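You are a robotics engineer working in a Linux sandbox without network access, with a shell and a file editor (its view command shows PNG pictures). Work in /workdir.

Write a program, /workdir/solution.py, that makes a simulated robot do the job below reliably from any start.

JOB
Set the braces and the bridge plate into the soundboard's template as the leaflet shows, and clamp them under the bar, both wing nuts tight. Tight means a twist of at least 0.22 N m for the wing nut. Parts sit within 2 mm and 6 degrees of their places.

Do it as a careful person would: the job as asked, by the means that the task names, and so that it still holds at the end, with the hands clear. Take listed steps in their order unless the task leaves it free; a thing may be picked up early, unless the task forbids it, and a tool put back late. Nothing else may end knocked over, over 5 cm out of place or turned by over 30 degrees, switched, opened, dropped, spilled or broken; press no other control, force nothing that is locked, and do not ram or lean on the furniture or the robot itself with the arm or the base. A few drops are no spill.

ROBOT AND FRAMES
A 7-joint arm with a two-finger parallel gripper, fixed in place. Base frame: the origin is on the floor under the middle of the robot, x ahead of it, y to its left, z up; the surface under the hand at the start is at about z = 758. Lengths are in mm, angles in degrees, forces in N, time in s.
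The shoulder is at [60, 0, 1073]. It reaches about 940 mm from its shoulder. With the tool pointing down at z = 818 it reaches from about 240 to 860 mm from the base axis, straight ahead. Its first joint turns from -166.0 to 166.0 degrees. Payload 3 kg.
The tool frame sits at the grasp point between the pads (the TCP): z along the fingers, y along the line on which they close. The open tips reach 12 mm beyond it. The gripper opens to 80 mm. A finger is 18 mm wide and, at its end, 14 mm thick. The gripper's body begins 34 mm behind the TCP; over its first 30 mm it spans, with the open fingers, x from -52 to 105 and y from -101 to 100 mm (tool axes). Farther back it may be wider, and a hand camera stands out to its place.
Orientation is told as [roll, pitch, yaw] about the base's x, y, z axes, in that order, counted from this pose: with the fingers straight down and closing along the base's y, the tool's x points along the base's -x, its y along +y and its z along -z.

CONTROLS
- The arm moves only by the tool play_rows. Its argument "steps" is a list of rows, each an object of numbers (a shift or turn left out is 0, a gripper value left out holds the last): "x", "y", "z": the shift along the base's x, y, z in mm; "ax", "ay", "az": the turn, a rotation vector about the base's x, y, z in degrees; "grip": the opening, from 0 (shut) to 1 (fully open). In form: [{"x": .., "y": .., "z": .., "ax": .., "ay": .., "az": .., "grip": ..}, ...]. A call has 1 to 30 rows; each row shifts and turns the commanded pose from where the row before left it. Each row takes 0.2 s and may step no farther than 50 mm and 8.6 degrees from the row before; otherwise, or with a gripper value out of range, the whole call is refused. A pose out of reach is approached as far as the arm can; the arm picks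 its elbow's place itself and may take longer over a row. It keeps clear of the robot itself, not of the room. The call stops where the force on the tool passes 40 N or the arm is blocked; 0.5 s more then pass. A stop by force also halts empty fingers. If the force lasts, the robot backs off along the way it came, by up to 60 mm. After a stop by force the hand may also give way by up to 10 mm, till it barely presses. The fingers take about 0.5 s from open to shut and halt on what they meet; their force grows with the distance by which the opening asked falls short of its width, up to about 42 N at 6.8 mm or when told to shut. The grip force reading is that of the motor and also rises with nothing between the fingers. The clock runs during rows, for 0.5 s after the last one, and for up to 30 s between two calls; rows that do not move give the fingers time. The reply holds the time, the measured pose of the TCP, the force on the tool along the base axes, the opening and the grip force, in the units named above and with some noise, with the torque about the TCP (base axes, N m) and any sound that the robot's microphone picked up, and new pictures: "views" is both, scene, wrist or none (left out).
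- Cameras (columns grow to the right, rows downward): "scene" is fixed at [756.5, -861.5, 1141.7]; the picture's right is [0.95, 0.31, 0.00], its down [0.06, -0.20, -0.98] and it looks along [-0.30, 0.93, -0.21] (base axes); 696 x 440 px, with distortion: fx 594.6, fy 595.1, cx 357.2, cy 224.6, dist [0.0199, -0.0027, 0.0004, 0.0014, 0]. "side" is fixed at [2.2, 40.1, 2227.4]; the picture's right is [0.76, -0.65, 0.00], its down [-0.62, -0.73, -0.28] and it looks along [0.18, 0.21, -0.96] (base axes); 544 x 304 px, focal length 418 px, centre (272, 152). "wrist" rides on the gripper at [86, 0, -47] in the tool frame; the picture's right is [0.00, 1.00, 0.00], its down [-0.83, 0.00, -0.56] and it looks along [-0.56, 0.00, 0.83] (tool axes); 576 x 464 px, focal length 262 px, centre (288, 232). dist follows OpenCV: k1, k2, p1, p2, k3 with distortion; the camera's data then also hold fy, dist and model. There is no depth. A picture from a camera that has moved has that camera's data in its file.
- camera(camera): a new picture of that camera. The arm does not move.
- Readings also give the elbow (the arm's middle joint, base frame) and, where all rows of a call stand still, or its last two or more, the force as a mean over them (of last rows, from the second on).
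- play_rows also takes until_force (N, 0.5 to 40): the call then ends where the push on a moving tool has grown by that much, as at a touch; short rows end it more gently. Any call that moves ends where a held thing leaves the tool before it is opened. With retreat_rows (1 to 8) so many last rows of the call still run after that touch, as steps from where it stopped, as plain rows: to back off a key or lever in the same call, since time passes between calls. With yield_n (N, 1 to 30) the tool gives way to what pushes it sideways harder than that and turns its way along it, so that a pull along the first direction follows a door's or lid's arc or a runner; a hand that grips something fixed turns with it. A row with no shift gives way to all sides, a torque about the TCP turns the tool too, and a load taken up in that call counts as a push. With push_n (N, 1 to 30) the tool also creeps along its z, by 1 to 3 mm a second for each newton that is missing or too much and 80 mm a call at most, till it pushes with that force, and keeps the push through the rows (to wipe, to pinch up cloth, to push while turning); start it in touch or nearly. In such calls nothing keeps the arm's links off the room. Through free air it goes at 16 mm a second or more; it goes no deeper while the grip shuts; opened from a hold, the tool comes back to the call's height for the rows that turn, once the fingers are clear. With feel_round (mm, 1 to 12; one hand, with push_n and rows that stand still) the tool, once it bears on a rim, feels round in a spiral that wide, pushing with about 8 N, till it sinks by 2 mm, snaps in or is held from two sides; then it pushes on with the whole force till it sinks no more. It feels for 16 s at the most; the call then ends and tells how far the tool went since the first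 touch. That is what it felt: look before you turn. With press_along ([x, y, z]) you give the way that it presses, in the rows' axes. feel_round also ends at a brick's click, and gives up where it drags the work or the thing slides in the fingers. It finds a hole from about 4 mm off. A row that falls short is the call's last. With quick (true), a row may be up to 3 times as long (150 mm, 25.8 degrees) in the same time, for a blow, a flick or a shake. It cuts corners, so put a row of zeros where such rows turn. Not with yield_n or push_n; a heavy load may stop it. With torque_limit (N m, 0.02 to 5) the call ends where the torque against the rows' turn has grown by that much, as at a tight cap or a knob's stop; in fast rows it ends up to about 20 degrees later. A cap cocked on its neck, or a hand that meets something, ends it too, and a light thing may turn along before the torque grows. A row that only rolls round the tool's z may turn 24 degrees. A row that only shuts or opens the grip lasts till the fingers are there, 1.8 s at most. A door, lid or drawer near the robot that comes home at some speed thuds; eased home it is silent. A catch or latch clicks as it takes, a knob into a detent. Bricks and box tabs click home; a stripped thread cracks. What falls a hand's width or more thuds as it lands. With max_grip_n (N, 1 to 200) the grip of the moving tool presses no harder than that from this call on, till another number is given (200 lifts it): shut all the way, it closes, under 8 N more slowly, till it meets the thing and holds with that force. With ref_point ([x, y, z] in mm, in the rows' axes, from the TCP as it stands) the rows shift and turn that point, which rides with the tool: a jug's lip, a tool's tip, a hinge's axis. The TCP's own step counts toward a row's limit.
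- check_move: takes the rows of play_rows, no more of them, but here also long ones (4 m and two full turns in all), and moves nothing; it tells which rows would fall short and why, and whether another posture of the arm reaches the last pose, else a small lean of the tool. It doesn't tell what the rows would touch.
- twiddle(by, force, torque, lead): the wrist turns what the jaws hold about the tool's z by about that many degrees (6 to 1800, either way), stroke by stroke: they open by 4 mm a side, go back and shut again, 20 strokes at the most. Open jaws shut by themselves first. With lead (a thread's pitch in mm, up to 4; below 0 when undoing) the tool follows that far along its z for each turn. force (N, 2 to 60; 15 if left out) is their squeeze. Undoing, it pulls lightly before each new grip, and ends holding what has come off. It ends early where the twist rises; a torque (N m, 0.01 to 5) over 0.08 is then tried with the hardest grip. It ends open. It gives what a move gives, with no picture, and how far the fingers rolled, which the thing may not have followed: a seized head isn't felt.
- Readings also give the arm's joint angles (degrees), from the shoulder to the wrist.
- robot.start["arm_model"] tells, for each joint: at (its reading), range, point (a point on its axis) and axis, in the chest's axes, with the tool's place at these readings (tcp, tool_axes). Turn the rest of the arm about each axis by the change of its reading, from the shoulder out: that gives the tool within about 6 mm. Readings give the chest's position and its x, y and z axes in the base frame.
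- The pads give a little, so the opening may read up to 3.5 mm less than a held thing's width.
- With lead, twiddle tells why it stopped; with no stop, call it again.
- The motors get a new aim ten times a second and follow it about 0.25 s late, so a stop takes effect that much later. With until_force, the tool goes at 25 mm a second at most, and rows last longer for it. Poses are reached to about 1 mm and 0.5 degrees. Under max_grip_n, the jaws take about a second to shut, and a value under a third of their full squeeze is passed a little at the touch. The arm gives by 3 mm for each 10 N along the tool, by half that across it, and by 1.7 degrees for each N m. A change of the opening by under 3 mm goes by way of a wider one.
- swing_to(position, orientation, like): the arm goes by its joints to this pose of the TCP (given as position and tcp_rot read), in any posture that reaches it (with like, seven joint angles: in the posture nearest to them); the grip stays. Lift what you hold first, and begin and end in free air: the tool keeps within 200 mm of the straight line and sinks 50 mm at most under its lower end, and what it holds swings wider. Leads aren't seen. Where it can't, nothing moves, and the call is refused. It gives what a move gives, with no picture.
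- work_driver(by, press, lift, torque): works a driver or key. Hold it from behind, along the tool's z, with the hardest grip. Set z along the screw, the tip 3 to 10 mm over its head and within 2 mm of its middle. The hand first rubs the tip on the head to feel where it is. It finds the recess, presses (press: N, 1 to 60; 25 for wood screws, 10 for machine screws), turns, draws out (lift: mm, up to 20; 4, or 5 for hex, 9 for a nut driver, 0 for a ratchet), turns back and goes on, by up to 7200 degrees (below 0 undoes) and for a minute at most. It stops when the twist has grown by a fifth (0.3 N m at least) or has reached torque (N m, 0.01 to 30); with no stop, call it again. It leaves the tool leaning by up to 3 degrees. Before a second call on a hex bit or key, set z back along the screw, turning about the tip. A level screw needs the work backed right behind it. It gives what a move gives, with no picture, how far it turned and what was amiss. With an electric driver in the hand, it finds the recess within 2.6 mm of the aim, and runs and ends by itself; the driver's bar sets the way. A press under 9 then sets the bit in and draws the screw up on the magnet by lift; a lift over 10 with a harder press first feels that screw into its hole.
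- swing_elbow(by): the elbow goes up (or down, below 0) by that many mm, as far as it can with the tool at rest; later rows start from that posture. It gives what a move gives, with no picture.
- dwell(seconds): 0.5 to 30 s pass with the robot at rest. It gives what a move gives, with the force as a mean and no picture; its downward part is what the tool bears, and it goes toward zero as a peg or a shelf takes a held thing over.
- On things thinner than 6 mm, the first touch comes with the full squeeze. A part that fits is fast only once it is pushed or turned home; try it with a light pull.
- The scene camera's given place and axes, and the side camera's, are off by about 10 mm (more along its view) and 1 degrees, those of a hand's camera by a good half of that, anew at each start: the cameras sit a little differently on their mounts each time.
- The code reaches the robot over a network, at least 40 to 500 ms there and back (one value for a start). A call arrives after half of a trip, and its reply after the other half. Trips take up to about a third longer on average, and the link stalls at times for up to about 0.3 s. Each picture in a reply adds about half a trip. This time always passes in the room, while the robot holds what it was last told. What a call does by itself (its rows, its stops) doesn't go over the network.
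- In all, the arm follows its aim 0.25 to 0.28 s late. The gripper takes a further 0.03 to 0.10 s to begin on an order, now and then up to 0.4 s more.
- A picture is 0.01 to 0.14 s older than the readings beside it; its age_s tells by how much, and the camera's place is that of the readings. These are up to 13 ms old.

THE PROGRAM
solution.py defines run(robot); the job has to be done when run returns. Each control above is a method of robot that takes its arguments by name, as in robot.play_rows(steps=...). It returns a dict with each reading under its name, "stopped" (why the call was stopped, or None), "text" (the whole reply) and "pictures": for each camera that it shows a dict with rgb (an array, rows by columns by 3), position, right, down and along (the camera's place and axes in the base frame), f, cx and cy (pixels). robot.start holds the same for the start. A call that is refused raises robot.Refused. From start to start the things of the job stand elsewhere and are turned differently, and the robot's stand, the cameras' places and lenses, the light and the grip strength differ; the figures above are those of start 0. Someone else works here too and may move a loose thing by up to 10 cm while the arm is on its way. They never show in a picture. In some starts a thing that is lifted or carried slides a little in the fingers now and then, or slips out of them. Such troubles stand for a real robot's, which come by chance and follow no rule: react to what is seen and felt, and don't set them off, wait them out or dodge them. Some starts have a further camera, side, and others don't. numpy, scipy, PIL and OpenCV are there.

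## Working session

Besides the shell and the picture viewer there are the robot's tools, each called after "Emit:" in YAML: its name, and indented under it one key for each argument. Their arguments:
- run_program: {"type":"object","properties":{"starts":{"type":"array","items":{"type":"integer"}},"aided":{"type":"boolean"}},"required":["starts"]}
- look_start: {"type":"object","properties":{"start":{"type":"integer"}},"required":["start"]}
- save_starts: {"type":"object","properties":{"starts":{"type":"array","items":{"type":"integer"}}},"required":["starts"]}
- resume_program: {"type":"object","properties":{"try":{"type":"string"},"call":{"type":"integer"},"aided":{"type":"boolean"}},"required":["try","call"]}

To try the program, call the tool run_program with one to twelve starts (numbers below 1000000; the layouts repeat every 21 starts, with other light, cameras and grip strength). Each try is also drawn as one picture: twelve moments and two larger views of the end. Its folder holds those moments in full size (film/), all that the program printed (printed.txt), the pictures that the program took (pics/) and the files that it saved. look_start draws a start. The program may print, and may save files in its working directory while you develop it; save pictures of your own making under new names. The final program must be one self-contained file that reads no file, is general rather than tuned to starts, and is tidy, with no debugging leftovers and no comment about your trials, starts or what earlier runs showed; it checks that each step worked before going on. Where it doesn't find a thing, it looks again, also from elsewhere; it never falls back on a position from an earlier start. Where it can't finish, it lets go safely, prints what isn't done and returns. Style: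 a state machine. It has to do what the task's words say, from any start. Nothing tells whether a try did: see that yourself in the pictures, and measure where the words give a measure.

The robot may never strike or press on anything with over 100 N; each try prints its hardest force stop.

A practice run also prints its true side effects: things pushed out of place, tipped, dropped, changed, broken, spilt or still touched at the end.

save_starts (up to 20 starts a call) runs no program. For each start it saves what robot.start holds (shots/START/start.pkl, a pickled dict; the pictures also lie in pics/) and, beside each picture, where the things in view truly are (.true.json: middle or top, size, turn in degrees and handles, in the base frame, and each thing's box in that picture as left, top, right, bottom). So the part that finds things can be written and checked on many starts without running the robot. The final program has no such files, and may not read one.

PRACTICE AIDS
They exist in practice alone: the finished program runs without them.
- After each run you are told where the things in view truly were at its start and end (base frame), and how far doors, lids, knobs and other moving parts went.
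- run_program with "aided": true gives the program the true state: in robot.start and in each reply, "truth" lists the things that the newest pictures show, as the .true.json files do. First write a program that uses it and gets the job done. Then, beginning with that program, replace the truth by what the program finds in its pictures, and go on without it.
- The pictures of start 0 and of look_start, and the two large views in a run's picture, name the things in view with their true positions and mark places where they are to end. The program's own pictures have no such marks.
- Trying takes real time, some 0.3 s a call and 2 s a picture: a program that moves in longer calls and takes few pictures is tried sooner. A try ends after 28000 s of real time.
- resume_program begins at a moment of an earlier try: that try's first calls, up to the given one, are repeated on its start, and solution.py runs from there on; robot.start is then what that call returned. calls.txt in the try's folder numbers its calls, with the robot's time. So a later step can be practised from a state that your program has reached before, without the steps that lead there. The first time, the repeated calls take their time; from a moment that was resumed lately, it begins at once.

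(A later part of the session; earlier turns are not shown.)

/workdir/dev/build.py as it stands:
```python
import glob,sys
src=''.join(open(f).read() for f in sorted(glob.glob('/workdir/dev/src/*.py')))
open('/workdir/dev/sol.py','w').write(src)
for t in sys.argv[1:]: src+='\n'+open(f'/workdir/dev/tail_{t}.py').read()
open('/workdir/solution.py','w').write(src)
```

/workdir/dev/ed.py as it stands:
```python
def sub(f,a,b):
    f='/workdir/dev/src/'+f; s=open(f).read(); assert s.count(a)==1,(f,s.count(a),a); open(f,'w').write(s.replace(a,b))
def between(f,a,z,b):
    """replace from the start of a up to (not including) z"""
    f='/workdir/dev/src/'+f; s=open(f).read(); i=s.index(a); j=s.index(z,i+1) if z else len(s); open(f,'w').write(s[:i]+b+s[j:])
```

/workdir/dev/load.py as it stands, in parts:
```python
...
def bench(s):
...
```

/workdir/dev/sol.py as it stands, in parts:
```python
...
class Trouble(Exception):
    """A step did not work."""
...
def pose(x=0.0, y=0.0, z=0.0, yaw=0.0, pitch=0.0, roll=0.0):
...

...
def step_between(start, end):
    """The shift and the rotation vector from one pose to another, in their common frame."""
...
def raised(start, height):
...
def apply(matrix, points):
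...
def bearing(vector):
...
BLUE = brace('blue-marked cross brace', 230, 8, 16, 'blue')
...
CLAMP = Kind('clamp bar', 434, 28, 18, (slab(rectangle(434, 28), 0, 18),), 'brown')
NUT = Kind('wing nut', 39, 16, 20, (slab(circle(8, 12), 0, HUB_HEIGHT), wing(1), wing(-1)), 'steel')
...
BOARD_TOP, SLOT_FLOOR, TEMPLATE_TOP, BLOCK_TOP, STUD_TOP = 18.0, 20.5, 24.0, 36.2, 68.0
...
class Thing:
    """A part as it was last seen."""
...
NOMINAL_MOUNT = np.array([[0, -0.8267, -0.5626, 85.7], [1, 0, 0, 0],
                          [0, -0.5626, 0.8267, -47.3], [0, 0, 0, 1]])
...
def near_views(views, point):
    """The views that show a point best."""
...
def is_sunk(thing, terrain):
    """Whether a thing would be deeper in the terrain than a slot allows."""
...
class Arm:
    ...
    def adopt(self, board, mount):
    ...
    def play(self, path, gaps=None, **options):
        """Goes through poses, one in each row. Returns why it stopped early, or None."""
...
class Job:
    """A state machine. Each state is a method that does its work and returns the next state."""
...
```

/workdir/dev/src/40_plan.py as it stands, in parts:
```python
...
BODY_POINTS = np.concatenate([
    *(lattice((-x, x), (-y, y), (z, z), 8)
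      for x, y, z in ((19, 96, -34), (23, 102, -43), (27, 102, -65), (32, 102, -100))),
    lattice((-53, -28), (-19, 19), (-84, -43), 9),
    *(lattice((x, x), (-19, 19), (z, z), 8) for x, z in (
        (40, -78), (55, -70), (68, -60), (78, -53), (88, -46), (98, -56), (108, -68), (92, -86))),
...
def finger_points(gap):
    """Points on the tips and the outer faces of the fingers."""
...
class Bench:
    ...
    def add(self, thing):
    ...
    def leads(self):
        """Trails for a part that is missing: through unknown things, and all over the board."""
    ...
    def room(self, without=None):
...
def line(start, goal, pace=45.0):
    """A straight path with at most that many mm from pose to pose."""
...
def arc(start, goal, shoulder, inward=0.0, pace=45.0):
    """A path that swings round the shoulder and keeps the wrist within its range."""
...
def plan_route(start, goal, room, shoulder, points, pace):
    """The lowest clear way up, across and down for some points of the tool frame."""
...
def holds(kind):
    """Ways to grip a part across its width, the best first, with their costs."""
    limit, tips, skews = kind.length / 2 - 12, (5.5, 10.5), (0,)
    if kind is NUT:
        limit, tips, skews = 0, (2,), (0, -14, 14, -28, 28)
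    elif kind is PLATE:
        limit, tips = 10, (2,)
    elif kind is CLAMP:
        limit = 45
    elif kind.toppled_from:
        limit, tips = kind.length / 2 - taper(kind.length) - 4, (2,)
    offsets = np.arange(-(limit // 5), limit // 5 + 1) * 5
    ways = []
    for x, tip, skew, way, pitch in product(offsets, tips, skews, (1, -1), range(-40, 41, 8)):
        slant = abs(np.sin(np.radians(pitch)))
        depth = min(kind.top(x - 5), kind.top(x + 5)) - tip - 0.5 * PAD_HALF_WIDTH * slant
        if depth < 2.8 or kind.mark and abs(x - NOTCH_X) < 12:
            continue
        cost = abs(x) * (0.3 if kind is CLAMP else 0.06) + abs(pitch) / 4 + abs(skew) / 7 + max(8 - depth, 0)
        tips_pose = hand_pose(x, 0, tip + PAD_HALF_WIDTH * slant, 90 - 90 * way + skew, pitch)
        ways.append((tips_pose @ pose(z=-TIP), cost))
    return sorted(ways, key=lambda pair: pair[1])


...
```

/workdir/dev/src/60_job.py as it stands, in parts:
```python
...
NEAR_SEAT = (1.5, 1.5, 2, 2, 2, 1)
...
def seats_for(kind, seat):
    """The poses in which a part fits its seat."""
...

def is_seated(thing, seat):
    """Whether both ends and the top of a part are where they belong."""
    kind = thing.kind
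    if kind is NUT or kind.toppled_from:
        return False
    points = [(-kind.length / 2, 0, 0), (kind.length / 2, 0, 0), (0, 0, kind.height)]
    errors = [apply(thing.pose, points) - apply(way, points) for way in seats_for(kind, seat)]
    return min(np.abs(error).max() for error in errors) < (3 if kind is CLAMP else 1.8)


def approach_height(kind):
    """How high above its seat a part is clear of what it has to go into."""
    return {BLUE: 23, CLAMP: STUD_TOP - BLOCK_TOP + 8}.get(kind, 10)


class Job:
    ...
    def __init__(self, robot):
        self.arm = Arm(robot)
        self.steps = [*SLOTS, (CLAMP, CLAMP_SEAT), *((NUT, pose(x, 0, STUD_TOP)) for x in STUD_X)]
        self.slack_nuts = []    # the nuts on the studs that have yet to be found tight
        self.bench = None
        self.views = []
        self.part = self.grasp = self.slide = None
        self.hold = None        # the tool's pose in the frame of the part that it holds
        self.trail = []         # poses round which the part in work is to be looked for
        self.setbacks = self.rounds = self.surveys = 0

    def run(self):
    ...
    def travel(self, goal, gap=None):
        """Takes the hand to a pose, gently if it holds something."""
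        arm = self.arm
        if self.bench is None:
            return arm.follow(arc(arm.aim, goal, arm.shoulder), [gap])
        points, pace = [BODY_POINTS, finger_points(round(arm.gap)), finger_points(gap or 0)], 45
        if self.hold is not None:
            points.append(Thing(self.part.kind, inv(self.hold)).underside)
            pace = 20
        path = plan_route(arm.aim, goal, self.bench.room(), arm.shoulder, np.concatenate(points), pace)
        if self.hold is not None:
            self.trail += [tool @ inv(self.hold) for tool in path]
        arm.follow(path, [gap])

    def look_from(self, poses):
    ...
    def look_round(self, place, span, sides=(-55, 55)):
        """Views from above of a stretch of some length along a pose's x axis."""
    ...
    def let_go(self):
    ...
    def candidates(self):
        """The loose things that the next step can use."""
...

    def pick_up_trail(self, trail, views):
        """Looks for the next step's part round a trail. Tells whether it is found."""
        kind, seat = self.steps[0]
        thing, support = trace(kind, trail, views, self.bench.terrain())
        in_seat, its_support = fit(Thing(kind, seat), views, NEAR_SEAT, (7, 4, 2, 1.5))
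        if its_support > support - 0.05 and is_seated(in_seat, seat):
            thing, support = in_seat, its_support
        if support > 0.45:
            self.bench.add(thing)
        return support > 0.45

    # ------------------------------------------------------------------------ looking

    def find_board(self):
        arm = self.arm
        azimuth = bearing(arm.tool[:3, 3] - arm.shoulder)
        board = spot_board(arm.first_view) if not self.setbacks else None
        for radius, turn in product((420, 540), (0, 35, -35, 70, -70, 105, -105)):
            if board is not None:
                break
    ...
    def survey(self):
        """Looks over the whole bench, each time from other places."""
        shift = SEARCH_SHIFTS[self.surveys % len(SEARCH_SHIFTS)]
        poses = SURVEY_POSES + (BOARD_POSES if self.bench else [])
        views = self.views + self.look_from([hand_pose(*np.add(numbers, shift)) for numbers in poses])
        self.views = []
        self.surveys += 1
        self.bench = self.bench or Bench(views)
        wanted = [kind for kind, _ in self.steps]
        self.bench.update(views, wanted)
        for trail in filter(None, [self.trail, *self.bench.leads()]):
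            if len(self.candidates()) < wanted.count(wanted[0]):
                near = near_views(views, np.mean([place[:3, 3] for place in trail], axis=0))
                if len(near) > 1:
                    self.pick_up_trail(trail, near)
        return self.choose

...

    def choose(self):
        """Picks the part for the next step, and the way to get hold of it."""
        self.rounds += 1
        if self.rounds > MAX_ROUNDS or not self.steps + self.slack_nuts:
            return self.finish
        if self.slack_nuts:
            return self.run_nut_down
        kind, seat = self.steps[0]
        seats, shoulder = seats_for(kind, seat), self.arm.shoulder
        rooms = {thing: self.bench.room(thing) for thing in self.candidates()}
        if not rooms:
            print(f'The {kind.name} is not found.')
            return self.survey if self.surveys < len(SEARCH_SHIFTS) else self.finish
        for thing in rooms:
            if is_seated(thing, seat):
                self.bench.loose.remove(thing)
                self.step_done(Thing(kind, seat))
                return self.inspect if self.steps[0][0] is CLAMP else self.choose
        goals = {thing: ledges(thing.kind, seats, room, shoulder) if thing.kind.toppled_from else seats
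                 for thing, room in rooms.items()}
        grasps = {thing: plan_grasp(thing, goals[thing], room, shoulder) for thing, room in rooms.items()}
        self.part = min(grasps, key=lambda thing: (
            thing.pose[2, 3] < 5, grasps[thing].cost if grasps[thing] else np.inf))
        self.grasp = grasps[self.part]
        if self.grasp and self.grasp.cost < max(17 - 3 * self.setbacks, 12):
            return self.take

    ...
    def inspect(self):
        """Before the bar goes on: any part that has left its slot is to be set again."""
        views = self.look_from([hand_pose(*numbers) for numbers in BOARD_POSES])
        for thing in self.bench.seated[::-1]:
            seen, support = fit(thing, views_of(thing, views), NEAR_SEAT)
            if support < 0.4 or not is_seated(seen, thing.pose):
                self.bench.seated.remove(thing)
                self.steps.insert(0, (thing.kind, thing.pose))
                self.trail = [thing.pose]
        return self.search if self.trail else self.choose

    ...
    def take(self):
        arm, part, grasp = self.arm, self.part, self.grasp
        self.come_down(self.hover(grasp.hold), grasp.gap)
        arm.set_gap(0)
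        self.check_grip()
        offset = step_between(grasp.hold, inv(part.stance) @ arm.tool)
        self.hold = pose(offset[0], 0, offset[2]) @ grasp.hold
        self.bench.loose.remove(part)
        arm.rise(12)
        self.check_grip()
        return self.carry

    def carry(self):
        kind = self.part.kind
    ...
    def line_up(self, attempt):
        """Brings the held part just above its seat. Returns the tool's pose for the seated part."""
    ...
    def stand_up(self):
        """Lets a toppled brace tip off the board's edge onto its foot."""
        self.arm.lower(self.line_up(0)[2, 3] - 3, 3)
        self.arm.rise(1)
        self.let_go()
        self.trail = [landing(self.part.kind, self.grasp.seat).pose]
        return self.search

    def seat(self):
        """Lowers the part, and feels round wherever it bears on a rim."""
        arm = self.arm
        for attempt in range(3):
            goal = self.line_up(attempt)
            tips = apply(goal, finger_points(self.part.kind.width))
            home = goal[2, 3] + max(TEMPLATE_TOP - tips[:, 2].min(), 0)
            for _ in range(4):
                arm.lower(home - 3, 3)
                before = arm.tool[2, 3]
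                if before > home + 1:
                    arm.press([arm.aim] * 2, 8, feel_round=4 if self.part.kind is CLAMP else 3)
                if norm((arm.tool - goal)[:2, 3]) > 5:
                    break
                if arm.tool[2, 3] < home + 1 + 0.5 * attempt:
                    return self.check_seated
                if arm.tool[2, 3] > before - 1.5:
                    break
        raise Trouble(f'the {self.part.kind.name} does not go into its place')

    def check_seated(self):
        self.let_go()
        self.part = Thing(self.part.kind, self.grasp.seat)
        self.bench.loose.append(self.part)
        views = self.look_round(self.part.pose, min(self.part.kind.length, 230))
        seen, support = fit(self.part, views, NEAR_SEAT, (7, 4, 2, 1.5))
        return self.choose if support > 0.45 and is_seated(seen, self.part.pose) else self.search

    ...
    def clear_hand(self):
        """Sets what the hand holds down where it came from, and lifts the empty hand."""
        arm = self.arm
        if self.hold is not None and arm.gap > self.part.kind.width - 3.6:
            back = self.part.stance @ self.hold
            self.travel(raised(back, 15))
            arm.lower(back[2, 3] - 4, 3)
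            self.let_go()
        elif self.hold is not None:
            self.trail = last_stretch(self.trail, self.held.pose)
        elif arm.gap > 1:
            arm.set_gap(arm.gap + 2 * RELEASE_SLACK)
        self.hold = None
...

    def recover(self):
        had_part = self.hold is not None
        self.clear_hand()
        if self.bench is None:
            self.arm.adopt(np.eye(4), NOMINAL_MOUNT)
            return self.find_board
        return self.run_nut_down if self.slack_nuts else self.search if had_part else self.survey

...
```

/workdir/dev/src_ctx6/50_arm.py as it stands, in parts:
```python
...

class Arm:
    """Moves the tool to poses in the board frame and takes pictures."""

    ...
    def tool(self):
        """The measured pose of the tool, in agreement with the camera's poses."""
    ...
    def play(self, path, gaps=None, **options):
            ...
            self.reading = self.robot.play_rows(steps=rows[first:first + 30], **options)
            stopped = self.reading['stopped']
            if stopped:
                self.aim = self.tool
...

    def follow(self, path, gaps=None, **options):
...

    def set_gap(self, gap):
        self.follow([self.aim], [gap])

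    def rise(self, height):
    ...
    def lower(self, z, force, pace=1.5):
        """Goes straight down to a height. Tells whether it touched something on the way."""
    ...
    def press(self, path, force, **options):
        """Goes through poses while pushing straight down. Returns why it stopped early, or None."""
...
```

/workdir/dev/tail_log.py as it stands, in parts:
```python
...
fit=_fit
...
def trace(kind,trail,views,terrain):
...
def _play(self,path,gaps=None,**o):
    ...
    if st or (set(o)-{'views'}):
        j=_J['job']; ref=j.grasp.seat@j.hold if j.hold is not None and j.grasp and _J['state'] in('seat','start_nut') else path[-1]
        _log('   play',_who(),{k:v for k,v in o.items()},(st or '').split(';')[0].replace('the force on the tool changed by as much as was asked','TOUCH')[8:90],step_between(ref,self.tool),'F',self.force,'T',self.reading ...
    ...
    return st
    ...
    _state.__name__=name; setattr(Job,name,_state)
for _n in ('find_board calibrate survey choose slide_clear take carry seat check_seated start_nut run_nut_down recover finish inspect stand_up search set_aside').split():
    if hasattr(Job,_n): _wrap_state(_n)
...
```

```bash
cd /workdir; awk 'NR<30 || NR%3==0' runs/025_start18/joints.txt | cut -c1-170
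```

```text
2.5 calibrate [49.1, 5.7, -36.9, 124.2, 7.1, 66.0, 8.6] [158.5, 43.8, 1380.3] [537.0, 118.6, 983.1] -0.3
3.4 calibrate [49.1, 5.7, -36.9, 124.2, 7.3, 66.0, 8.4] [158.5, 43.8, 1380.3] [537.0, 118.7, 983.0] -0.3
6.5 calibrate [50.2, 13.7, -31.5, 129.9, -2.5, 43.4, -58.7] [183.3, 81.7, 1363.5] [556.4, 149.0, 903.4] 79.8
7.7 calibrate [50.3, 13.7, -31.5, 129.9, -2.5, 43.4, -58.6] [183.3, 81.7, 1363.5] [556.3, 149.0, 903.3] 79.6
11.1 calibrate [41.0, 33.0, -37.3, 108.4, 22.0, 75.3, -7.6] [263.1, 112.6, 1304.8] [577.6, 78.0, 873.4] -0.3
12.0 calibrate [41.1, 33.0, -37.2, 108.5, 21.9, 75.3, -7.8] [263.1, 112.6, 1304.8] [577.2, 78.4, 873.2] 0.0
14.1 calibrate [59.3, 8.8, -45.2, 152.4, 17.1, 11.9, -0.9] [167.0, 60.1, 1376.6] [506.3, 78.6, 862.8] -0.4
15.0 calibrate [59.3, 8.9, -45.2, 152.3, 17.0, 12.2, -1.0] [165.4, 62.7, 1373.7] [506.6, 78.4, 862.6] -0.4
18.3 calibrate [56.6, 14.4, -56.2, 135.1, 32.9, 43.2, 55.9] [185.7, 65.0, 1371.4] [556.1, 17.5, 902.6] -80.3
19.2 calibrate [56.6, 14.4, -56.2, 135.1, 32.9, 43.2, 55.7] [185.7, 65.0, 1371.4] [555.9, 17.7, 902.5] -80.2
22.7 survey [40.6, -33.8, -57.8, 147.6, -32.6, 69.0, 7.2] [-2.6, -143.9, 1359.5] [404.4, -129.5, 988.4] 0.1
23.7 survey [40.7, -33.7, -57.8, 147.5, -32.5, 69.1, 7.3] [-1.5, -144.1, 1358.0] [404.8, -129.3, 988.3] -0.2
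25.8 survey [51.4, -24.3, -89.6, 127.3, -31.7, 68.3, -9.8] [43.5, -153.1, 1358.4] [405.3, -339.9, 989.5] -10.0
26.7 survey [51.3, -24.2, -89.4, 127.5, -31.8, 68.2, -9.6] [43.2, -151.9, 1360.5] [405.3, -339.4, 989.5] -10.1
28.8 survey [109.8, -47.2, -121.2, 81.7, -38.3, 85.7, 11.2] [215.0, -222.9, 1257.4] [633.7, -329.1, 988.8] -20.1
29.8 survey [109.5, -47.1, -121.0, 82.1, -38.4, 85.4, 11.1] [215.0, -219.9, 1257.4] [633.0, -329.0, 989.2] -19.9
31.7 survey [112.9, -40.9, -112.7, 98.9, -36.3, 80.0, 20.0] [220.2, -183.5, 1291.3] [645.0, -139.2, 988.9] -9.9
32.6 survey [112.9, -41.0, -112.7, 98.8, -36.1, 80.0, 19.9] [221.6, -181.3, 1289.7] [645.3, -139.1, 988.8] -9.9
36.4 survey [142.5, -31.3, -94.9, 123.8, -24.7, 64.2, 62.1] [244.9, -37.9, 1337.7] [425.3, 357.7, 988.5] -0.1
37.3 survey [142.4, -31.4, -94.9, 123.7, -24.7, 64.2, 62.0] [245.0, -35.9, 1338.4] [425.7, 357.5, 988.7] 0.0
39.2 survey [163.8, -66.8, -89.9, 103.1, -55.9, 87.7, 75.7] [362.4, -1.8, 1196.6] [430.7, 458.0, 988.4] 9.4 row 3 (row 3: joint 1 at its end (1 is at the shoulder); short
40.2 survey [163.8, -66.8, -89.9, 103.1, -55.8, 87.7, 75.7] [360.8, -1.4, 1198.2] [430.5, 457.9, 988.5] 9.5
41.2 survey [163.8, -68.1, -89.8, 100.6, -57.0, 89.4, 73.8] [366.2, -2.8, 1190.8] [450.3, 452.9, 988.9] 9.5 row 1 (row 1: joint 1 at its end (1 is at the shoulder); short
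42.2 survey [163.8, -68.0, -89.8, 100.6, -57.0, 89.4, 73.9] [366.2, -2.8, 1190.8] [450.2, 453.0, 989.2] 9.5
58.8 take [76.1, -80.2, -99.3, 129.1, -86.9, 78.9, -65.1] [64.0, -324.6, 1112.8] [510.2, -209.5, 817.7] 89.0
59.8 take [76.2, -80.2, -99.2, 129.1, -86.9, 79.0, -65.0] [64.0, -324.6, 1112.8] [510.3, -209.5, 817.8] 89.0
61.2 take [76.2, -80.2, -99.2, 129.1, -86.9, 79.0, -65.0] [64.0, -324.6, 1112.8] [510.3, -209.5, 817.8] 89.0
62.8 take [77.8, -81.6, -104.6, 127.6, -90.9, 75.6, -64.6] [70.5, -324.9, 1100.0] [510.4, -209.9, 775.7] 89.0
75.5 take [104.9, -82.1, -107.3, 96.1, -83.6, 71.7, -80.7] [217.6, -284.9, 1092.7] [677.1, -216.2, 776.0] 99.4
76.9 take [104.7, -81.8, -107.3, 96.6, -83.5, 72.2, -80.3] [217.0, -285.3, 1096.1] [673.9, -214.4, 777.0] 99.4
80.7 take [105.2, -82.5, -108.1, 95.9, -84.0, 71.5, -80.9] [218.5, -285.5, 1089.5] [674.9, -214.6, 767.3] 99.9
91.4 seat [126.9, -76.4, -107.2, 120.9, -86.6, 68.5, 64.8] [310.4, -202.8, 1124.2] [573.9, 167.6, 779.7] 0.3
95.6 check_seated [127.1, -76.5, -107.6, 120.7, -86.8, 68.2, 64.8] [311.0, -203.4, 1120.7] [573.7, 167.9, 776.9] 0.3
100.1 check_seated [114.9, -71.2, -97.9, 127.3, -79.2, 72.7, 59.0] [264.9, -239.3, 1163.9] [565.3, 112.9, 856.6] 0.3
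106.9 take [154.8, -77.1, -104.9, 108.7, -81.9, 72.0, 76.4] [377.0, -60.1, 1124.1] [532.0, 376.1, 808.2] 4.1
110.7 take [156.1, -79.0, -108.0, 107.3, -84.2, 69.7, 76.6] [382.9, -59.2, 1109.3] [533.3, 375.9, 775.5] 4.0
114.6 take [156.8, -80.0, -109.8, 106.7, -86.0, 68.0, 77.0] [380.0, -51.6, 1100.5] [534.1, 376.2, 757.8] 4.0
122.7 seat [121.1, -71.1, -107.6, 130.7, -86.3, 64.8, 112.6] [285.6, -219.0, 1151.8] [525.8, 152.2, 785.3] -44.5
127.2 check_seated [121.3, -71.3, -108.5, 130.6, -87.0, 64.2, 113.3] [286.6, -223.2, 1148.5] [525.6, 150.4, 778.2] -45.2
136.6 check_seated [123.0, -77.2, -93.2, 116.0, -79.5, 81.9, -77.0] [297.9, -214.4, 1138.6] [615.0, 139.7, 889.4] 134.8
144.8 take [162.2, -84.3, -100.9, 101.0, -86.7, 78.6, -102.7] [383.9, -20.5, 1089.6] [530.7, 428.7, 808.5] -175.0
148.6 take [163.1, -86.1, -103.8, 99.8, -88.7, 76.1, -102.7] [384.1, -14.2, 1077.7] [531.1, 428.4, 774.9] -175.1
152.5 take [163.7, -86.9, -105.5, 98.8, -88.8, 74.4, -103.5] [383.9, -15.4, 1066.7] [530.0, 429.2, 757.8] -174.6
166.8 carry [127.1, -75.3, -105.9, 114.9, -82.9, 69.2, 13.4] [310.5, -198.9, 1129.5] [617.1, 144.4, 801.7] 45.3
172.3 seat [128.3, -76.2, -107.6, 113.9, -83.6, 68.5, 14.0] [314.9, -197.4, 1121.9] [617.3, 145.2, 785.5] 44.8
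181.5 check_seated [127.4, -73.4, -104.8, 114.8, -80.4, 70.3, 12.8] [311.7, -196.6, 1143.7] [618.2, 145.0, 817.1] 45.4
187.6 check_seated [113.8, -67.4, -93.4, 132.1, -74.7, 72.5, 17.8] [252.9, -239.2, 1189.1] [534.1, 139.5, 889.2] 45.0
```

```bash
cd /workdir; cat > dev/tail_x7.py <<'EOF'
_travel=Job.travel
def travel(self,goal,gap=None):
    _travel(self,goal,gap)
    arm=self.arm; r0=arm.reading
    if abs(r0['joint angles'][2])>8:
        arm.play([arm.aim]); r0=arm.reading; t0=arm.tool
        try:
            r=arm.reading=arm.robot.swing_elbow(by=300)
        except Exception as e:
            print('refused',e); return
        extra={k:v for k,v in r.items() if k not in r0 and k!='text'}
        print(round(r['clock']-r0['clock'],1),r0['joint angles'][:3],'->',r['joint angles'][:3],'elbow',r0['elbow'][2],r['elbow'][2],'moved',step_between(t0,arm.tool)[:3],'err',step_between(arm.aim,arm.tool)[:3],r['stopped'],extra)
Job.travel=travel
EOF
python3 dev/build.py log stop x7
```

```text
(no output)
```

Emit:
run_program:
  starts: [18]

```text
start 18: the program ran to its end; ended at 225 s after 117 calls; force stops 0; side effects: none; picture: runs/026_start18/film.png
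truly, at the start (base frame, mm): red-marked cross brace middle [574.0, 378.0, 748.0], turned 4.0 degrees; blue-marked cross brace middle [561.0, 432.0, 748.0], turned 5.0 degrees; wide shoulder brace middle [553.0, 522.0, 748.0], turned -148.0 degrees; long tone bar middle [543.0, 622.0, 748.0], turned -179.0 degrees; short tone bar middle [494.0, -197.0, 748.0], turned 8.0 degrees; finger brace middle [383.0, -162.0, 746.0], turned -90.0 degrees; finger brace middle [405.0, -237.0, 746.0], turned 160.0 degrees; finger brace middle [388.0, -57.0, 746.0], turned 83.0 degrees; finger brace middle [591.0, -233.0, 746.0], turned 85.0 degrees; flat neck graft middle [561.0, -333.0, 744.0], turned 166.0 degrees; bridge plate middle [675.0, -213.0, 756.0], turned 9.0 degrees; clamp bar middle [391.0, 263.0, 749.0], turned 90.0 degrees; wing nut middle [797.0, -113.0, 750.0], turned 60.0 degrees; wing nut middle [376.0, 12.0, 750.0], turned -2.0 degrees; bridge plate rest middle [675.0, -213.0, 747.0], turned -81.0 degrees; tone knob middle [425.0, -460.0, 749.0], turned -90.0 degrees
truly, at the end (base frame, mm): red-marked cross brace middle [554.0, 123.0, 768.0], turned -45.0 degrees; blue-marked cross brace middle [596.0, 123.0, 768.0], turned -135.0 degrees; wide shoulder brace middle [553.0, 522.0, 748.0], turned -148.0 degrees; long tone bar middle [543.0, 622.0, 748.0], turned -179.0 degrees; short tone bar middle [494.0, -197.0, 748.0], turned 8.0 degrees; finger brace middle [383.0, -162.0, 746.0], turned -90.0 degrees; finger brace middle [405.0, -237.0, 746.0], turned 160.0 degrees; finger brace middle [388.0, -57.0, 746.0], turned 83.0 degrees; finger brace middle [591.0, -233.0, 746.0], turned 85.0 degrees; flat neck graft middle [561.0, -333.0, 744.0],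 turned 166.0 degrees; bridge plate middle [576.0, 168.0, 763.0], turned -90.0 degrees; clamp bar middle [391.0, 263.0, 749.0], turned 90.0 degrees; wing nut middle [797.0, -113.0, 750.0], turned 60.0 degrees; wing nut middle [376.0, 12.0, 750.0], turned -2.0 degrees; leaflet middle [875.0, 158.0, 873.0], turned -89.0 degrees; bridge plate rest middle [674.0, -213.0, 747.0], turned -81.0 degrees
.12 -1.37] None {'out of reach, approached as far as the arm can': 'row 1'}
1.0 [24.8, 6.1, -14.3] -> [24.8, 6.1, -14.3] elbow 1379.1 1379.1 moved [0. 0. 0.] err [-0.87  2.34  0.32] None {'out of reach, approached as far as the arm can': 'row 1'}
1.0 [19.7, 8.2, -19.3] -> [19.7, 8.2, -19.3] elbow 1376.4 1376.4 moved [0. 0. 0.] err [ 0.   -0.66 -1.4 ] None {'out of reach, approached as far as the arm can': 'row 1'}
1.5 [11.2, -21.1, -30.1] -> [-8.4, -18.7, -10.6] elbow 1393.5 1401.2 moved [-0.1  0.1 -0.1] err [-0.   -1.33 -1.27] None {'out of reach, approached as far as the arm can': 'row 1'}
1.1 [-18.9, 0.4, -23.7] -> [-18.9, 0.4, -23.7] elbow 1387.0 1387.0 moved [0. 0. 0.] err [ 0.28 -1.36 -1.93] None {'out of reach, approached as far as the arm can': 'row 1'}
1.1 [-15.9, 32.5, -17.0] -> [-15.9, 32.5, -17.0] elbow 1298.6 1298.6 moved [0. 0. 0.] err [-2.7  -1.07 -4.32] None {'out of reach, approached as far as the arm can': 'row 1'}
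1.1 [-3.3, 20.3, -11.4] -> [-3.3, 20.3, -11.4] elbow 1341.9 1341.9 moved [-0.1 -0.   0. ] err [ 1.61 -3.46 -1.94] None {'out of reach, approached as far as the arm can': 'row 1'}
1.0 [28.6, 4.5, 13.5] -> [28.6, 4.5, 13.5] elbow 1382.7 1382.7 moved [ 0.  -0.1  0. ] err [ 1.28  0.98 -1.31] None {'out of reach, approached as far as the arm can': 'row 1'}
1.1 [37.2, 26.2, 18.2] -> [37.2, 26.2, 18.2] elbow 1321.6 1321.6 moved [0. 0. 0.] err [ 0.42  2.04 -2.65] None {'out of reach, approached as far as the arm can': 'row 1'}
1.0 [29.8, 44.2, 13.0] -> [29.8, 44.2, 13.0] elbow 1240.4 1240.4 moved [0. 0. 0.] err [ 1.54  0.04 -1.78] None {'out of reach, approached as far as the arm can': 'row 1'}
1.1 [-32.5, 39.0, 14.4] -> [-32.5, 39.0, 14.4] elbow 1268.4 1268.4 moved [ 0.   0.  -0.1] err [ 0.52  1.16 -1.59] None {'out of reach, approached as far as the arm can': 'row 1'}
1.0 [-7.0, 20.2, 21.4] -> [-7.0, 20.3, 21.4] elbow 1343.6 1343.6 moved [0. 0. 0.] err [0.03 0.47 0.71] None {'out of reach, approached as far as the arm can': 'row 1'}
1.1 [-14.8, 7.6, 21.7] -> [-14.8, 7.6, 21.7] elbow 1379.0 1379.0 moved [0. 0. 0.] err [ 0.18  1.31 -2.48] None {'out of reach, approached as far as the arm can': 'row 1'}
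1.1 [16.6, 41.5, 27.1] -> [20.9, 40.1, 22.4] elbow 1261.8 1267.5 moved [0.1 0.  0.3] err [ 0.3   1.98 -0.86] None {'out of reach, approached as far as the arm can': 'row 1'}
Not done: long tone bar, short tone bar, finger brace, finger brace, finger brace, finger brace, flat neck graft, wide shoulder brace, clamp bar, wing nut, wing nut
```

```bash
cd /workdir; cut -c1-150 runs/026_start18/printed.txt | head -12; awk 'NR%3==0' runs/026_start18/joints.txt | cut -c1-150
```

```text
1.1 [49.0, 5.8, -36.8] -> [49.0, 5.8, -36.8] elbow 1381.8 1381.8 moved [0.1 0.  0.1] err [-0.14  1.13 -0.61] None {'out of reach, approached as far as
1.0 [49.6, 13.6, -31.0] -> [49.6, 13.6, -31.0] elbow 1363.2 1365.7 moved [ 0.   0.  -0.1] err [ 0.02 -0.49 -0.3 ] None {'out of reach, approached as f
1.7 [42.0, 33.0, -38.1] -> [18.1, 27.2, -11.5] elbow 1303.3 1317.0 moved [0.2 0.1 0. ] err [ 0.35  0.12 -1.37] None {'out of reach, approached as far 
1.0 [24.8, 6.1, -14.3] -> [24.8, 6.1, -14.3] elbow 1379.1 1379.1 moved [0. 0. 0.] err [-0.87  2.34  0.32] None {'out of reach, approached as far as th
1.0 [19.7, 8.2, -19.3] -> [19.7, 8.2, -19.3] elbow 1376.4 1376.4 moved [0. 0. 0.] err [ 0.   -0.66 -1.4 ] None {'out of reach, approached as far as th
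1.5 [11.2, -21.1, -30.1] -> [-8.4, -18.7, -10.6] elbow 1393.5 1401.2 moved [-0.1  0.1 -0.1] err [-0.   -1.33 -1.27] None {'out of reach, approached as
1.1 [-18.9, 0.4, -23.7] -> [-18.9, 0.4, -23.7] elbow 1387.0 1387.0 moved [0. 0. 0.] err [ 0.28 -1.36 -1.93] None {'out of reach, approached as far as 
1.1 [-15.9, 32.5, -17.0] -> [-15.9, 32.5, -17.0] elbow 1298.6 1298.6 moved [0. 0. 0.] err [-2.7  -1.07 -4.32] None {'out of reach, approached as far a
1.1 [-3.3, 20.3, -11.4] -> [-3.3, 20.3, -11.4] elbow 1341.9 1341.9 moved [-0.1 -0.   0. ] err [ 1.61 -3.46 -1.94] None {'out of reach, approached as f
1.0 [28.6, 4.5, 13.5] -> [28.6, 4.5, 13.5] elbow 1382.7 1382.7 moved [ 0.  -0.1  0. ] err [ 1.28  0.98 -1.31] None {'out of reach, approached as far a
1.1 [37.2, 26.2, 18.2] -> [37.2, 26.2, 18.2] elbow 1321.6 1321.6 moved [0. 0. 0.] err [ 0.42  2.04 -2.65] None {'out of reach, approached as far as th
1.0 [29.8, 44.2, 13.0] -> [29.8, 44.2, 13.0] elbow 1240.4 1240.4 moved [0. 0. 0.] err [ 1.54  0.04 -1.78] None {'out of reach, approached as far as th
6.9 calibrate [49.0, 5.8, -36.8, 124.0, 7.3, 66.2, 8.4] [161.6, 41.5, 1381.8] [537.8, 118.8, 982.9] -0.3
13.0 calibrate [49.6, 13.6, -31.0, 130.0, -2.8, 43.2, -58.4] [182.2, 82.9, 1365.7] [556.5, 148.8, 903.5] 79.6
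20.0 calibrate [18.1, 27.2, -11.6, 109.7, 9.0, 71.7, 1.6] [271.7, 51.7, 1317.0] [576.0, 78.3, 872.5] 0.0
25.1 calibrate [24.8, 6.1, -14.3, 152.4, -1.8, 11.9, 12.8] [173.1, 27.4, 1379.1] [508.6, 79.7, 864.1] -0.4
31.2 calibrate [19.7, 8.2, -19.3, 136.2, 20.3, 39.4, 64.4] [186.2, 18.1, 1376.4] [555.5, 18.5, 902.5] -80.0
38.2 survey [-8.4, -18.7, -10.7, 149.4, -7.9, 60.9, -13.6] [36.2, -13.2, 1401.2] [403.7, -129.8, 989.0] 0.0
43.2 survey [-18.9, 0.4, -23.7, 129.3, -7.1, 60.5, -28.8] [123.6, -58.0, 1387.0] [403.6, -340.1, 988.1] -9.8
48.3 survey [-15.9, 32.5, -17.0, 84.3, 7.0, 76.4, -13.8] [281.5, -90.2, 1298.6] [633.7, -327.0, 985.9] -19.9
53.1 survey [-3.3, 20.3, -11.4, 102.0, 3.2, 70.0, -5.9] [242.2, -26.3, 1341.9] [641.5, -141.5, 988.1] -9.9
59.8 survey [28.6, 4.5, 13.5, 124.5, 8.3, 60.2, 37.6] [143.6, 68.1, 1382.7] [426.1, 359.2, 988.6] 0.0
64.5 survey [37.2, 26.2, 18.2, 94.8, 0.0, 69.5, 39.4] [212.0, 147.5, 1321.6] [427.0, 519.5, 987.5] 15.0
69.6 survey [29.8, 44.2, 13.0, 63.9, -4.8, 84.1, 21.2] [290.8, 152.4, 1240.4] [615.2, 448.9, 988.3] 19.9
91.5 take [-32.5, 39.0, 14.4, 103.0, -14.3, 40.0, -109.4] [290.3, -123.5, 1268.4] [675.7, -213.1, 816.6] 99.2
95.7 take [-32.1, 43.5, 13.5, 102.2, -15.5, 35.9, -109.3] [306.2, -132.0, 1247.9] [674.8, -213.3, 777.6] 99.7
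99.4 take [-31.5, 44.7, 12.9, 101.5, -15.8, 35.8, -108.5] [309.7, -129.3, 1241.1] [674.6, -213.4, 767.8] 99.2
110.2 seat [19.7, 29.4, -1.4, 127.3, 1.6, 23.5, 16.9] [273.5, 74.9, 1308.7] [575.3, 168.4, 780.8] 0.1
114.4 check_seated [19.6, 30.0, -1.3, 127.1, 1.7, 23.1, 16.9] [276.4, 75.6, 1305.9] [575.7, 168.5, 776.7] 0.0
118.9 check_seated [15.7, 15.8, -2.7, 134.3, 1.6, 29.6, 11.7] [219.7, 45.3, 1356.4] [564.4, 115.2, 856.4] 0.0
125.5 take [35.2, 32.8, 3.2, 115.0, -2.9, 32.0, 36.5] [252.4, 142.0, 1294.1] [532.6, 375.9, 806.7] 3.9
129.5 take [35.4, 36.9, 2.9, 113.9, -3.2, 29.0, 36.6] [263.9, 153.0, 1274.6] [533.1, 375.6, 775.6] 3.9
133.4 take [35.3, 39.4, 2.9, 112.6, -3.2, 28.3, 36.5] [274.0, 156.5, 1265.0] [534.3, 375.9, 757.7] 3.9
141.7 carry [25.5, 23.1, -6.3, 138.2, 8.6, 19.0, 56.5] [243.6, 77.7, 1331.9] [524.8, 150.6, 787.6] -45.0
145.8 seat [26.1, 24.3, -6.7, 137.5, 8.3, 18.5, 57.2] [243.5, 83.6, 1329.9] [527.1, 152.4, 782.3] -45.0
155.2 check_seated [27.0, 18.3, -8.1, 139.6, 6.8, 21.9, 57.9] [223.0, 68.6, 1347.2] [525.1, 149.4, 817.5] -45.0
165.1 check_seated [-7.0, 20.3, 21.4, 122.3, -11.6, 39.3, -112.7] [243.8, 7.8, 1343.6] [615.0, 140.4, 890.0] 134.8
170.7 check_seated [-14.8, 7.6, 21.7, 141.0, -5.4, 32.0, -123.5] [181.4, 0.2, 1379.0] [537.7, 62.5, 887.0] 134.8
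178.5 take [20.9, 40.1, 22.4, 105.6, -23.2, 38.8, -128.1] [290.9, 121.1, 1267.5] [532.8, 429.2, 806.9] -175.0
182.6 take [22.0, 43.8, 21.0, 104.9, -25.1, 35.9, -127.3] [304.6, 129.3, 1246.8] [531.0, 428.7, 774.0] -174.5
186.5 take [22.6, 45.8, 20.2, 104.1, -25.9, 34.7, -126.7] [307.6, 132.6, 1238.9] [530.6, 429.2, 757.7] -174.5
200.8 seat [19.6, 30.6, -4.7, 120.9, 4.7, 28.5, -34.0] [282.3, 69.4, 1305.5] [617.7, 145.0, 798.6] 45.5
214.8 seat [17.4, 33.2, -2.7, 120.8, 5.8, 25.1, -35.3] [291.4, 67.6, 1290.5] [617.4, 144.4, 777.7] 45.2
219.8 check_seated [12.5, 16.7, -5.9, 126.3, 3.0, 36.9, -40.8] [226.3, 28.9, 1352.2] [611.3, 63.7, 888.4] 45.3
224.4 check_seated [19.2, 8.8, -2.8, 138.1, 0.6, 33.4, -29.3] [182.8, 37.5, 1372.5] [535.8, 139.3, 889.2] 45.2
```

```bash
cd /workdir
cat > /tmp/e.py <<'EOF'
import sys
sys.path.insert(0,'dev')
from ed import *
# arm
sub('50_arm.py',"""            stopped = self.reading['stopped']
""","""            stopped = self.reading['stopped'] or self.reading.get(FELL_SHORT)
""")
sub('50_arm.py',"""class Arm:
""","""FELL_SHORT = 'out of reach, approached as far as the arm can'


class Arm:
""")
sub('50_arm.py',"""    def set_gap(self, gap):
""","""    def raise_elbow(self):
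        \"\"\"Left alone, the elbow drifts to one side until the first joint runs out of travel.\"\"\"
        if abs(self.reading['joint angles'][2]) > 20:
            self.reading = self.robot.swing_elbow(by=300)
            self.aim = self.tool

    def unwind(self):
        \"\"\"High in the air, takes an arm that is wound up back to its plain posture.\"\"\"
        if abs(self.reading['joint angles'][2]) > 70:
            self.play(line(self.aim, raised(self.aim, max(330 - self.aim[2, 3], 0))))
            position, orientation = self.reading['position'], self.reading['tcp_rot']
            like = [bearing(position - self.shoulder_in_base), 10, 0, 110, 0, 60, -45]
            self.reading = self.robot.swing_to(position=position, orientation=orientation, like=like)
            self.aim = self.tool

    def set_gap(self, gap):
""")
# holds
sub('40_plan.py',"""    ways = []
    for x, tip, skew, way, pitch in product(""","""    # Gripped far from its notch, the blue brace pivots in the fingers and jams at the crossing.
    best_x, weight = {CLAMP: (0, 0.3), BLUE: (10, 0.2)}.get(kind, (0, 0.06))
    ways = []
    for x, tip, skew, way, pitch in product(""")
sub('40_plan.py',"cost = abs(x) * (0.3 if kind is CLAMP else 0.06) + abs(pitch)","cost = abs(x - best_x) * weight + abs(pitch)")
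# job
sub('60_job.py',"""        if self.bench is None:
            return arm.follow(arc(arm.aim, goal, arm.shoulder), [gap])
        points, pace = [BODY_POINTS, finger_points(round(arm.gap)), finger_points(gap or 0)], 45
        if self.hold is not None:
            points.append(Thing(self.part.kind, inv(self.hold)).underside)
            pace = 20
        path = plan_route(arm.aim, goal, self.bench.room(), arm.shoulder, np.concatenate(points), pace)
        if self.hold is not None:
            self.trail += [tool @ inv(self.hold) for tool in path]
        arm.follow(path, [gap])
""","""        hand = np.r_[BODY_POINTS, finger_points(round(arm.gap)), finger_points(gap or 0)]
        if self.bench is None:
            path = arc(arm.aim, goal, arm.shoulder)
        elif self.hold is None:
            path = plan_route(arm.aim, goal, self.bench.room(), arm.shoulder, hand, 45)
        else:
            load = Thing(self.part.kind, inv(self.hold)).underside
            path = plan_route(arm.aim, goal, self.bench.room(), arm.shoulder, np.r_[hand, load], 20)
            self.trail += [tool @ inv(self.hold) for tool in path]
        arm.follow(path, [gap])
        arm.raise_elbow()
""")
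between('60_job.py',"    def pick_up_trail(","    # ------------------------------------------------------------------------ looking","")
between('60_job.py',"        for trail in filter(None, [self.trail","    def choose(self):",'''        if len(self.candidates()) == wanted.count(wanted[0]):
            return self.choose
        found = []
        for trail in filter(None, [self.trail, *self.bench.leads()]):
            near = near_views(views, np.mean([place[:3, 3] for place in trail], axis=0))
            if len(near) > 1:
                found.append(trace(wanted[0], trail, near, self.bench.terrain()))
        if not found:
            return self.choose
        self.part = max(found, key=lambda pair: pair[1])[0]
        self.trail = [self.part.pose]
        return self.search

    def search(self):
        """Looks closely round the trail for the next step's part."""
        kind, seat = self.steps[0]
        points = np.array([place[:3, 3] for place in self.trail])
        middle = pose(*points.mean(0)[:2], min(points[:, 2].min(), 30), bearing(self.trail[-1][:3, 0]))
        span = min(kind.length + norm(np.ptp(points[:, :2], axis=0)) + 30, 330)
        views = self.look_round(middle, span, (-70, 0, 70))
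        self.bench.loose = [thing for thing in self.bench.loose if thing is not self.part]
        terrain = self.bench.terrain()
        thing, support = trace(kind, self.trail, views, terrain)
        if kind is not NUT and norm((middle - seat)[:2, 3]) < 60:
            in_seat, its_support = fit(Thing(kind, seat), views, NEAR_SEAT, (7, 4, 2, 1.5))
            if its_support > support - 0.05 and not is_sunk(in_seat, terrain):
                thing, support = in_seat, its_support
        if support > 0.45:
            self.bench.add(thing)
        return self.choose if support > 0.45 or self.surveys else self.survey

''')
sub('60_job.py',"""        if self.slack_nuts:
            return self.run_nut_down
        kind, seat = self.steps[0]
""","""        if self.slack_nuts:
            return self.run_nut_down
        if self.in_doubt:
            return self.inspect
        kind, seat = self.steps[0]
""")
sub('60_job.py',"""                return self.inspect if self.steps[0][0] is CLAMP else self.choose
""","""                self.in_doubt = self.steps[0][0] is CLAMP
                return self.choose
""")
sub('60_job.py','''        """Before the bar goes on: any part that has left its slot is to be set again."""
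''','''        """Any part that has left its slot is to be set again."""
        self.in_doubt, self.part, self.trail = False, None, []
''')
sub('60_job.py',"""        self.setbacks = self.rounds = self.surveys = 0
""","""        self.sources = {}       # for each kind, where a part of it was lifted from
        self.in_doubt = False   # whether the parts in the slots need a look
        self.setbacks = self.rounds = self.surveys = 0
""")
sub('60_job.py',"""        self.bench.loose.remove(part)
        arm.rise(12)
""","""        self.bench.loose.remove(part)
        if part.kind is BLUE and BLUE in self.sources and offset_from(part, grasp.seat)[:2].max() < 8:
            return self.press_home
        self.sources[part.kind] = part.stance
        arm.rise(12)
""")
between('60_job.py',"def is_seated(","def approach_height(",'''def offset_from(thing, seat):
    """How far the ends and the top of a part are from a seat at most, along x, y and z."""
    kind = thing.kind
    points = [(-kind.length / 2, 0, 0), (kind.length / 2, 0, 0), (0, 0, kind.height)]
    return np.abs(apply(thing.pose, points) - apply(seat, points)).max(0)


def is_seated(thing, seat):
    kind = thing.kind
    if kind is NUT or kind.toppled_from:
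        return False
    return min(offset_from(thing, way).max() for way in seats_for(kind, seat)) < (3 if kind is CLAMP else 1.8)


''')
between('60_job.py',"    def seat(self):","    def check_seated(self):",'''    def push_in(self, slack):
        """Lowers the held part and feels round wherever it bears on a rim. Tells whether it is down."""
        arm, goal = self.arm, self.grasp.seat @ self.hold
        tips = apply(goal, finger_points(self.part.kind.width))
        home = goal[2, 3] + max(TEMPLATE_TOP - tips[:, 2].min(), 0)
        for _ in range(4):
            arm.lower(home - 3, 3)
            before = arm.tool[2, 3]
            if before > home + 1:
                arm.press([arm.aim] * 2, 8, feel_round=4 if self.part.kind is CLAMP else 3)
            if norm((arm.tool - goal)[:2, 3]) > 5:
                break
            if arm.tool[2, 3] < home + slack:
                return True
            if arm.tool[2, 3] > before - 1.5:
                break
        return False

    def seat(self):
        """The blue brace gets one attempt, since lifting it again may pull the red one out."""
        for attempt in range(3):
            self.line_up(attempt)
            if self.push_in(1 + 0.5 * attempt) or self.part.kind is BLUE:
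                return self.check_seated
        self.in_doubt = True
        raise Trouble(f'the {self.part.kind.name} does not go into its place')

    def press_home(self):
        """Seats the blue brace from where it hangs at the crossing."""
        arm, goal = self.arm, self.grasp.seat @ self.hold
        for _ in range(2):
            arm.play(line(arm.aim, raised(goal, arm.tool[2, 3] - goal[2, 3]), 1.5), until_force=5)
            if self.push_in(1.5):
                return self.check_seated
        self.in_doubt = True
        raise Trouble(f'the {BLUE.name} does not go into its place')

''')
sub('60_job.py',"""            back = self.part.stance @ self.hold
""","""            back = self.sources[self.part.kind] @ self.hold
""")
sub('60_job.py',"""        self.clear_hand()
        if self.bench is None:
""","""        self.clear_hand()
        self.arm.unwind()
        if self.bench is None:
""")
EOF
python3 /tmp/e.py; sed -i 's/search set_aside/search press_home/' dev/tail_log.py; sed -i "s/in('seat','start_nut')/in('seat','start_nut','press_home')/" dev/tail_log.py; python3 dev/build.py log; grep -n "sources\|in_doubt" dev/src/60_job.py
```

```text
60:        self.sources = {}       # for each kind, where a part of it was lifted from
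61:        self.in_doubt = False   # whether the parts in the slots need a look
236:        if self.in_doubt:
248:                self.in_doubt = self.steps[0][0] is CLAMP
278:        self.in_doubt, self.part, self.trail = False, None, []
317:        if part.kind is BLUE and BLUE in self.sources and offset_from(part, grasp.seat)[:2].max() < 8:
319:        self.sources[part.kind] = part.stance
380:        self.in_doubt = True
390:        self.in_doubt = True
482:            back = self.sources[self.part.kind] @ self.hold
```

```bash
cd /workdir; cat > /tmp/e.py <<'EOF'
import sys
sys.path.insert(0,'dev')
from ed import *
sub('60_job.py',"""        if self.in_doubt:
            return self.inspect
        kind, seat = self.steps[0]
""","""        kind, seat = self.steps[0]
""")
sub('60_job.py',"""                self.in_doubt = self.steps[0][0] is CLAMP
                return self.choose
""","""                return self.choose
        if self.in_doubt:
            return self.inspect
""")
sub('60_job.py',"""        self.let_go()
        self.part = Thing(self.part.kind, self.grasp.seat)
""","""        self.let_go()
        self.in_doubt = self.steps[1][0] is CLAMP
        self.part = Thing(self.part.kind, self.grasp.seat)
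""")
sub('60_job.py',"BLUE and BLUE in self.sources and offset_from","BLUE and offset_from")
EOF
python3 /tmp/e.py; cat > dev/tail_x8.py <<'EOF'
def run(robot):
    robot.start['pictures']=robot.camera(camera='wrist')['pictures']
    import pickle
    if 'arm_model' not in robot.start: robot.start['arm_model']={'point':[[60,0,0]]}
    arm=Arm(robot); arm.adopt(pose(z=740),NOMINAL_MOUNT)
    print(arm.reading['joint angles'],arm.tool[:3,3])
    arm.unwind()
    print(arm.reading['text'],arm.tool[:3,3])
    arm.follow(line(arm.aim,pose(0,150,-100)@arm.aim)); print(arm.reading['text'],step_between(arm.aim,arm.tool))
EOF
python3 dev/build.py x8
```

```text
(no output)
```

Emit:
resume_program:
  try: "023_start18"
  call: 90

```text
start 18: the program ran to its end; ended at 237 s after 4 calls; force stops 0; side effects: none; picture: runs/027_start18/film.png
truly, at the start (base frame, mm): red-marked cross brace middle [574.0, 378.0, 748.0], turned 4.0 degrees; blue-marked cross brace middle [561.0, 432.0, 748.0], turned 5.0 degrees; wide shoulder brace middle [553.0, 522.0, 748.0], turned -148.0 degrees; long tone bar middle [543.0, 622.0, 748.0], turned -179.0 degrees; short tone bar middle [494.0, -197.0, 748.0], turned 8.0 degrees; finger brace middle [383.0, -162.0, 746.0], turned -90.0 degrees; finger brace middle [405.0, -237.0, 746.0], turned 160.0 degrees; finger brace middle [388.0, -57.0, 746.0], turned 83.0 degrees; finger brace middle [591.0, -233.0, 746.0], turned 85.0 degrees; flat neck graft middle [561.0, -333.0, 744.0], turned 166.0 degrees; bridge plate middle [675.0, -213.0, 756.0], turned 9.0 degrees; clamp bar middle [391.0, 263.0, 749.0], turned 90.0 degrees; wing nut middle [797.0, -113.0, 750.0], turned 60.0 degrees; wing nut middle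 [376.0, 12.0, 750.0], turned -2.0 degrees; bridge plate rest middle [675.0, -213.0, 747.0], turned -81.0 degrees; tone knob middle [425.0, -460.0, 749.0], turned -90.0 degrees
truly, at the end (base frame, mm): red-marked cross brace middle [554.0, 124.0, 768.0], turned -45.0 degrees; blue-marked cross brace middle [596.0, 123.0, 768.0], turned -135.0 degrees; wide shoulder brace middle [553.0, 522.0, 748.0], turned -148.0 degrees; long tone bar middle [543.0, 622.0, 748.0], turned -179.0 degrees; short tone bar middle [494.0, -197.0, 748.0], turned 8.0 degrees; finger brace middle [383.0, -162.0, 746.0], turned -90.0 degrees; finger brace middle [405.0, -237.0, 746.0], turned 160.0 degrees; finger brace middle [388.0, -57.0, 746.0], turned 83.0 degrees; finger brace middle [591.0, -233.0, 746.0], turned 85.0 degrees; flat neck graft middle [561.0, -333.0, 744.0], turned 166.0 degrees; bridge plate middle [575.0, 168.0, 763.0], turned -90.0 degrees; clamp bar middle [391.0, 263.0, 749.0], turned 90.0 degrees; wing nut middle [797.0, -113.0, 750.0], turned 60.0 degrees; wing nut middle [376.0, 12.0, 750.0], turned -2.0 degrees
[163.8, -89.4, -89.9, 93.5, -90.4, 92.4, 3.2] [573.43678942 424.02558916 127.06333983]
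clock: 235.5
position: [573.6, 421.8, 950.3]
tcp_rot: [-1.3, 2.3, 74.3]
contact_force: [-0.1, 0.3, 0.7]
torque: [0.0, -0.04, 0.01]
finger_gap: 70.0
grip_force: 0.1
joint angles: [39.9, 27.8, 0.0, 97.7, -2.9, 55.8, -32.8]
elbow: [227.7, 141.5, 1313.5]
chest position: [0.1, -0.0, 1073.0]
chest axes: [[1.0, -0.0001, 0.0], [0.0001, 1.0, 0.0], [0.0, 0.0, 1.0]] [574.73678942 421.92558916 210.26333983]
clock: 237.3
position: [573.1, 571.0, 850.4]
tcp_rot: [-1.4, 2.4, 74.3]
contact_force: [-0.1, 0.3, -0.2]
torque: [-0.03, 0.02, -0.01]
finger_gap: 70.0
grip_force: 0.1
joint angles: [47.4, 57.1, 1.9, 62.2, -4.4, 62.4, -23.7]
elbow: [267.2, 230.5, 1173.9]
joints allow a turn about the tool's z of: [160.0, -200.0]
chest position: [0.1, -0.1, 1073.0]
chest axes: [[1.0, 0.0, 0.0], [0.0, 1.0, 0.0001], [0.0, -0.0001, 1.0]] [-0.5        -0.8         0.1        -0.12346045 -0.06885141  0.00412274]
```

```bash
cd /workdir; python3 dev/build.py log
```

```text
(no output)
```

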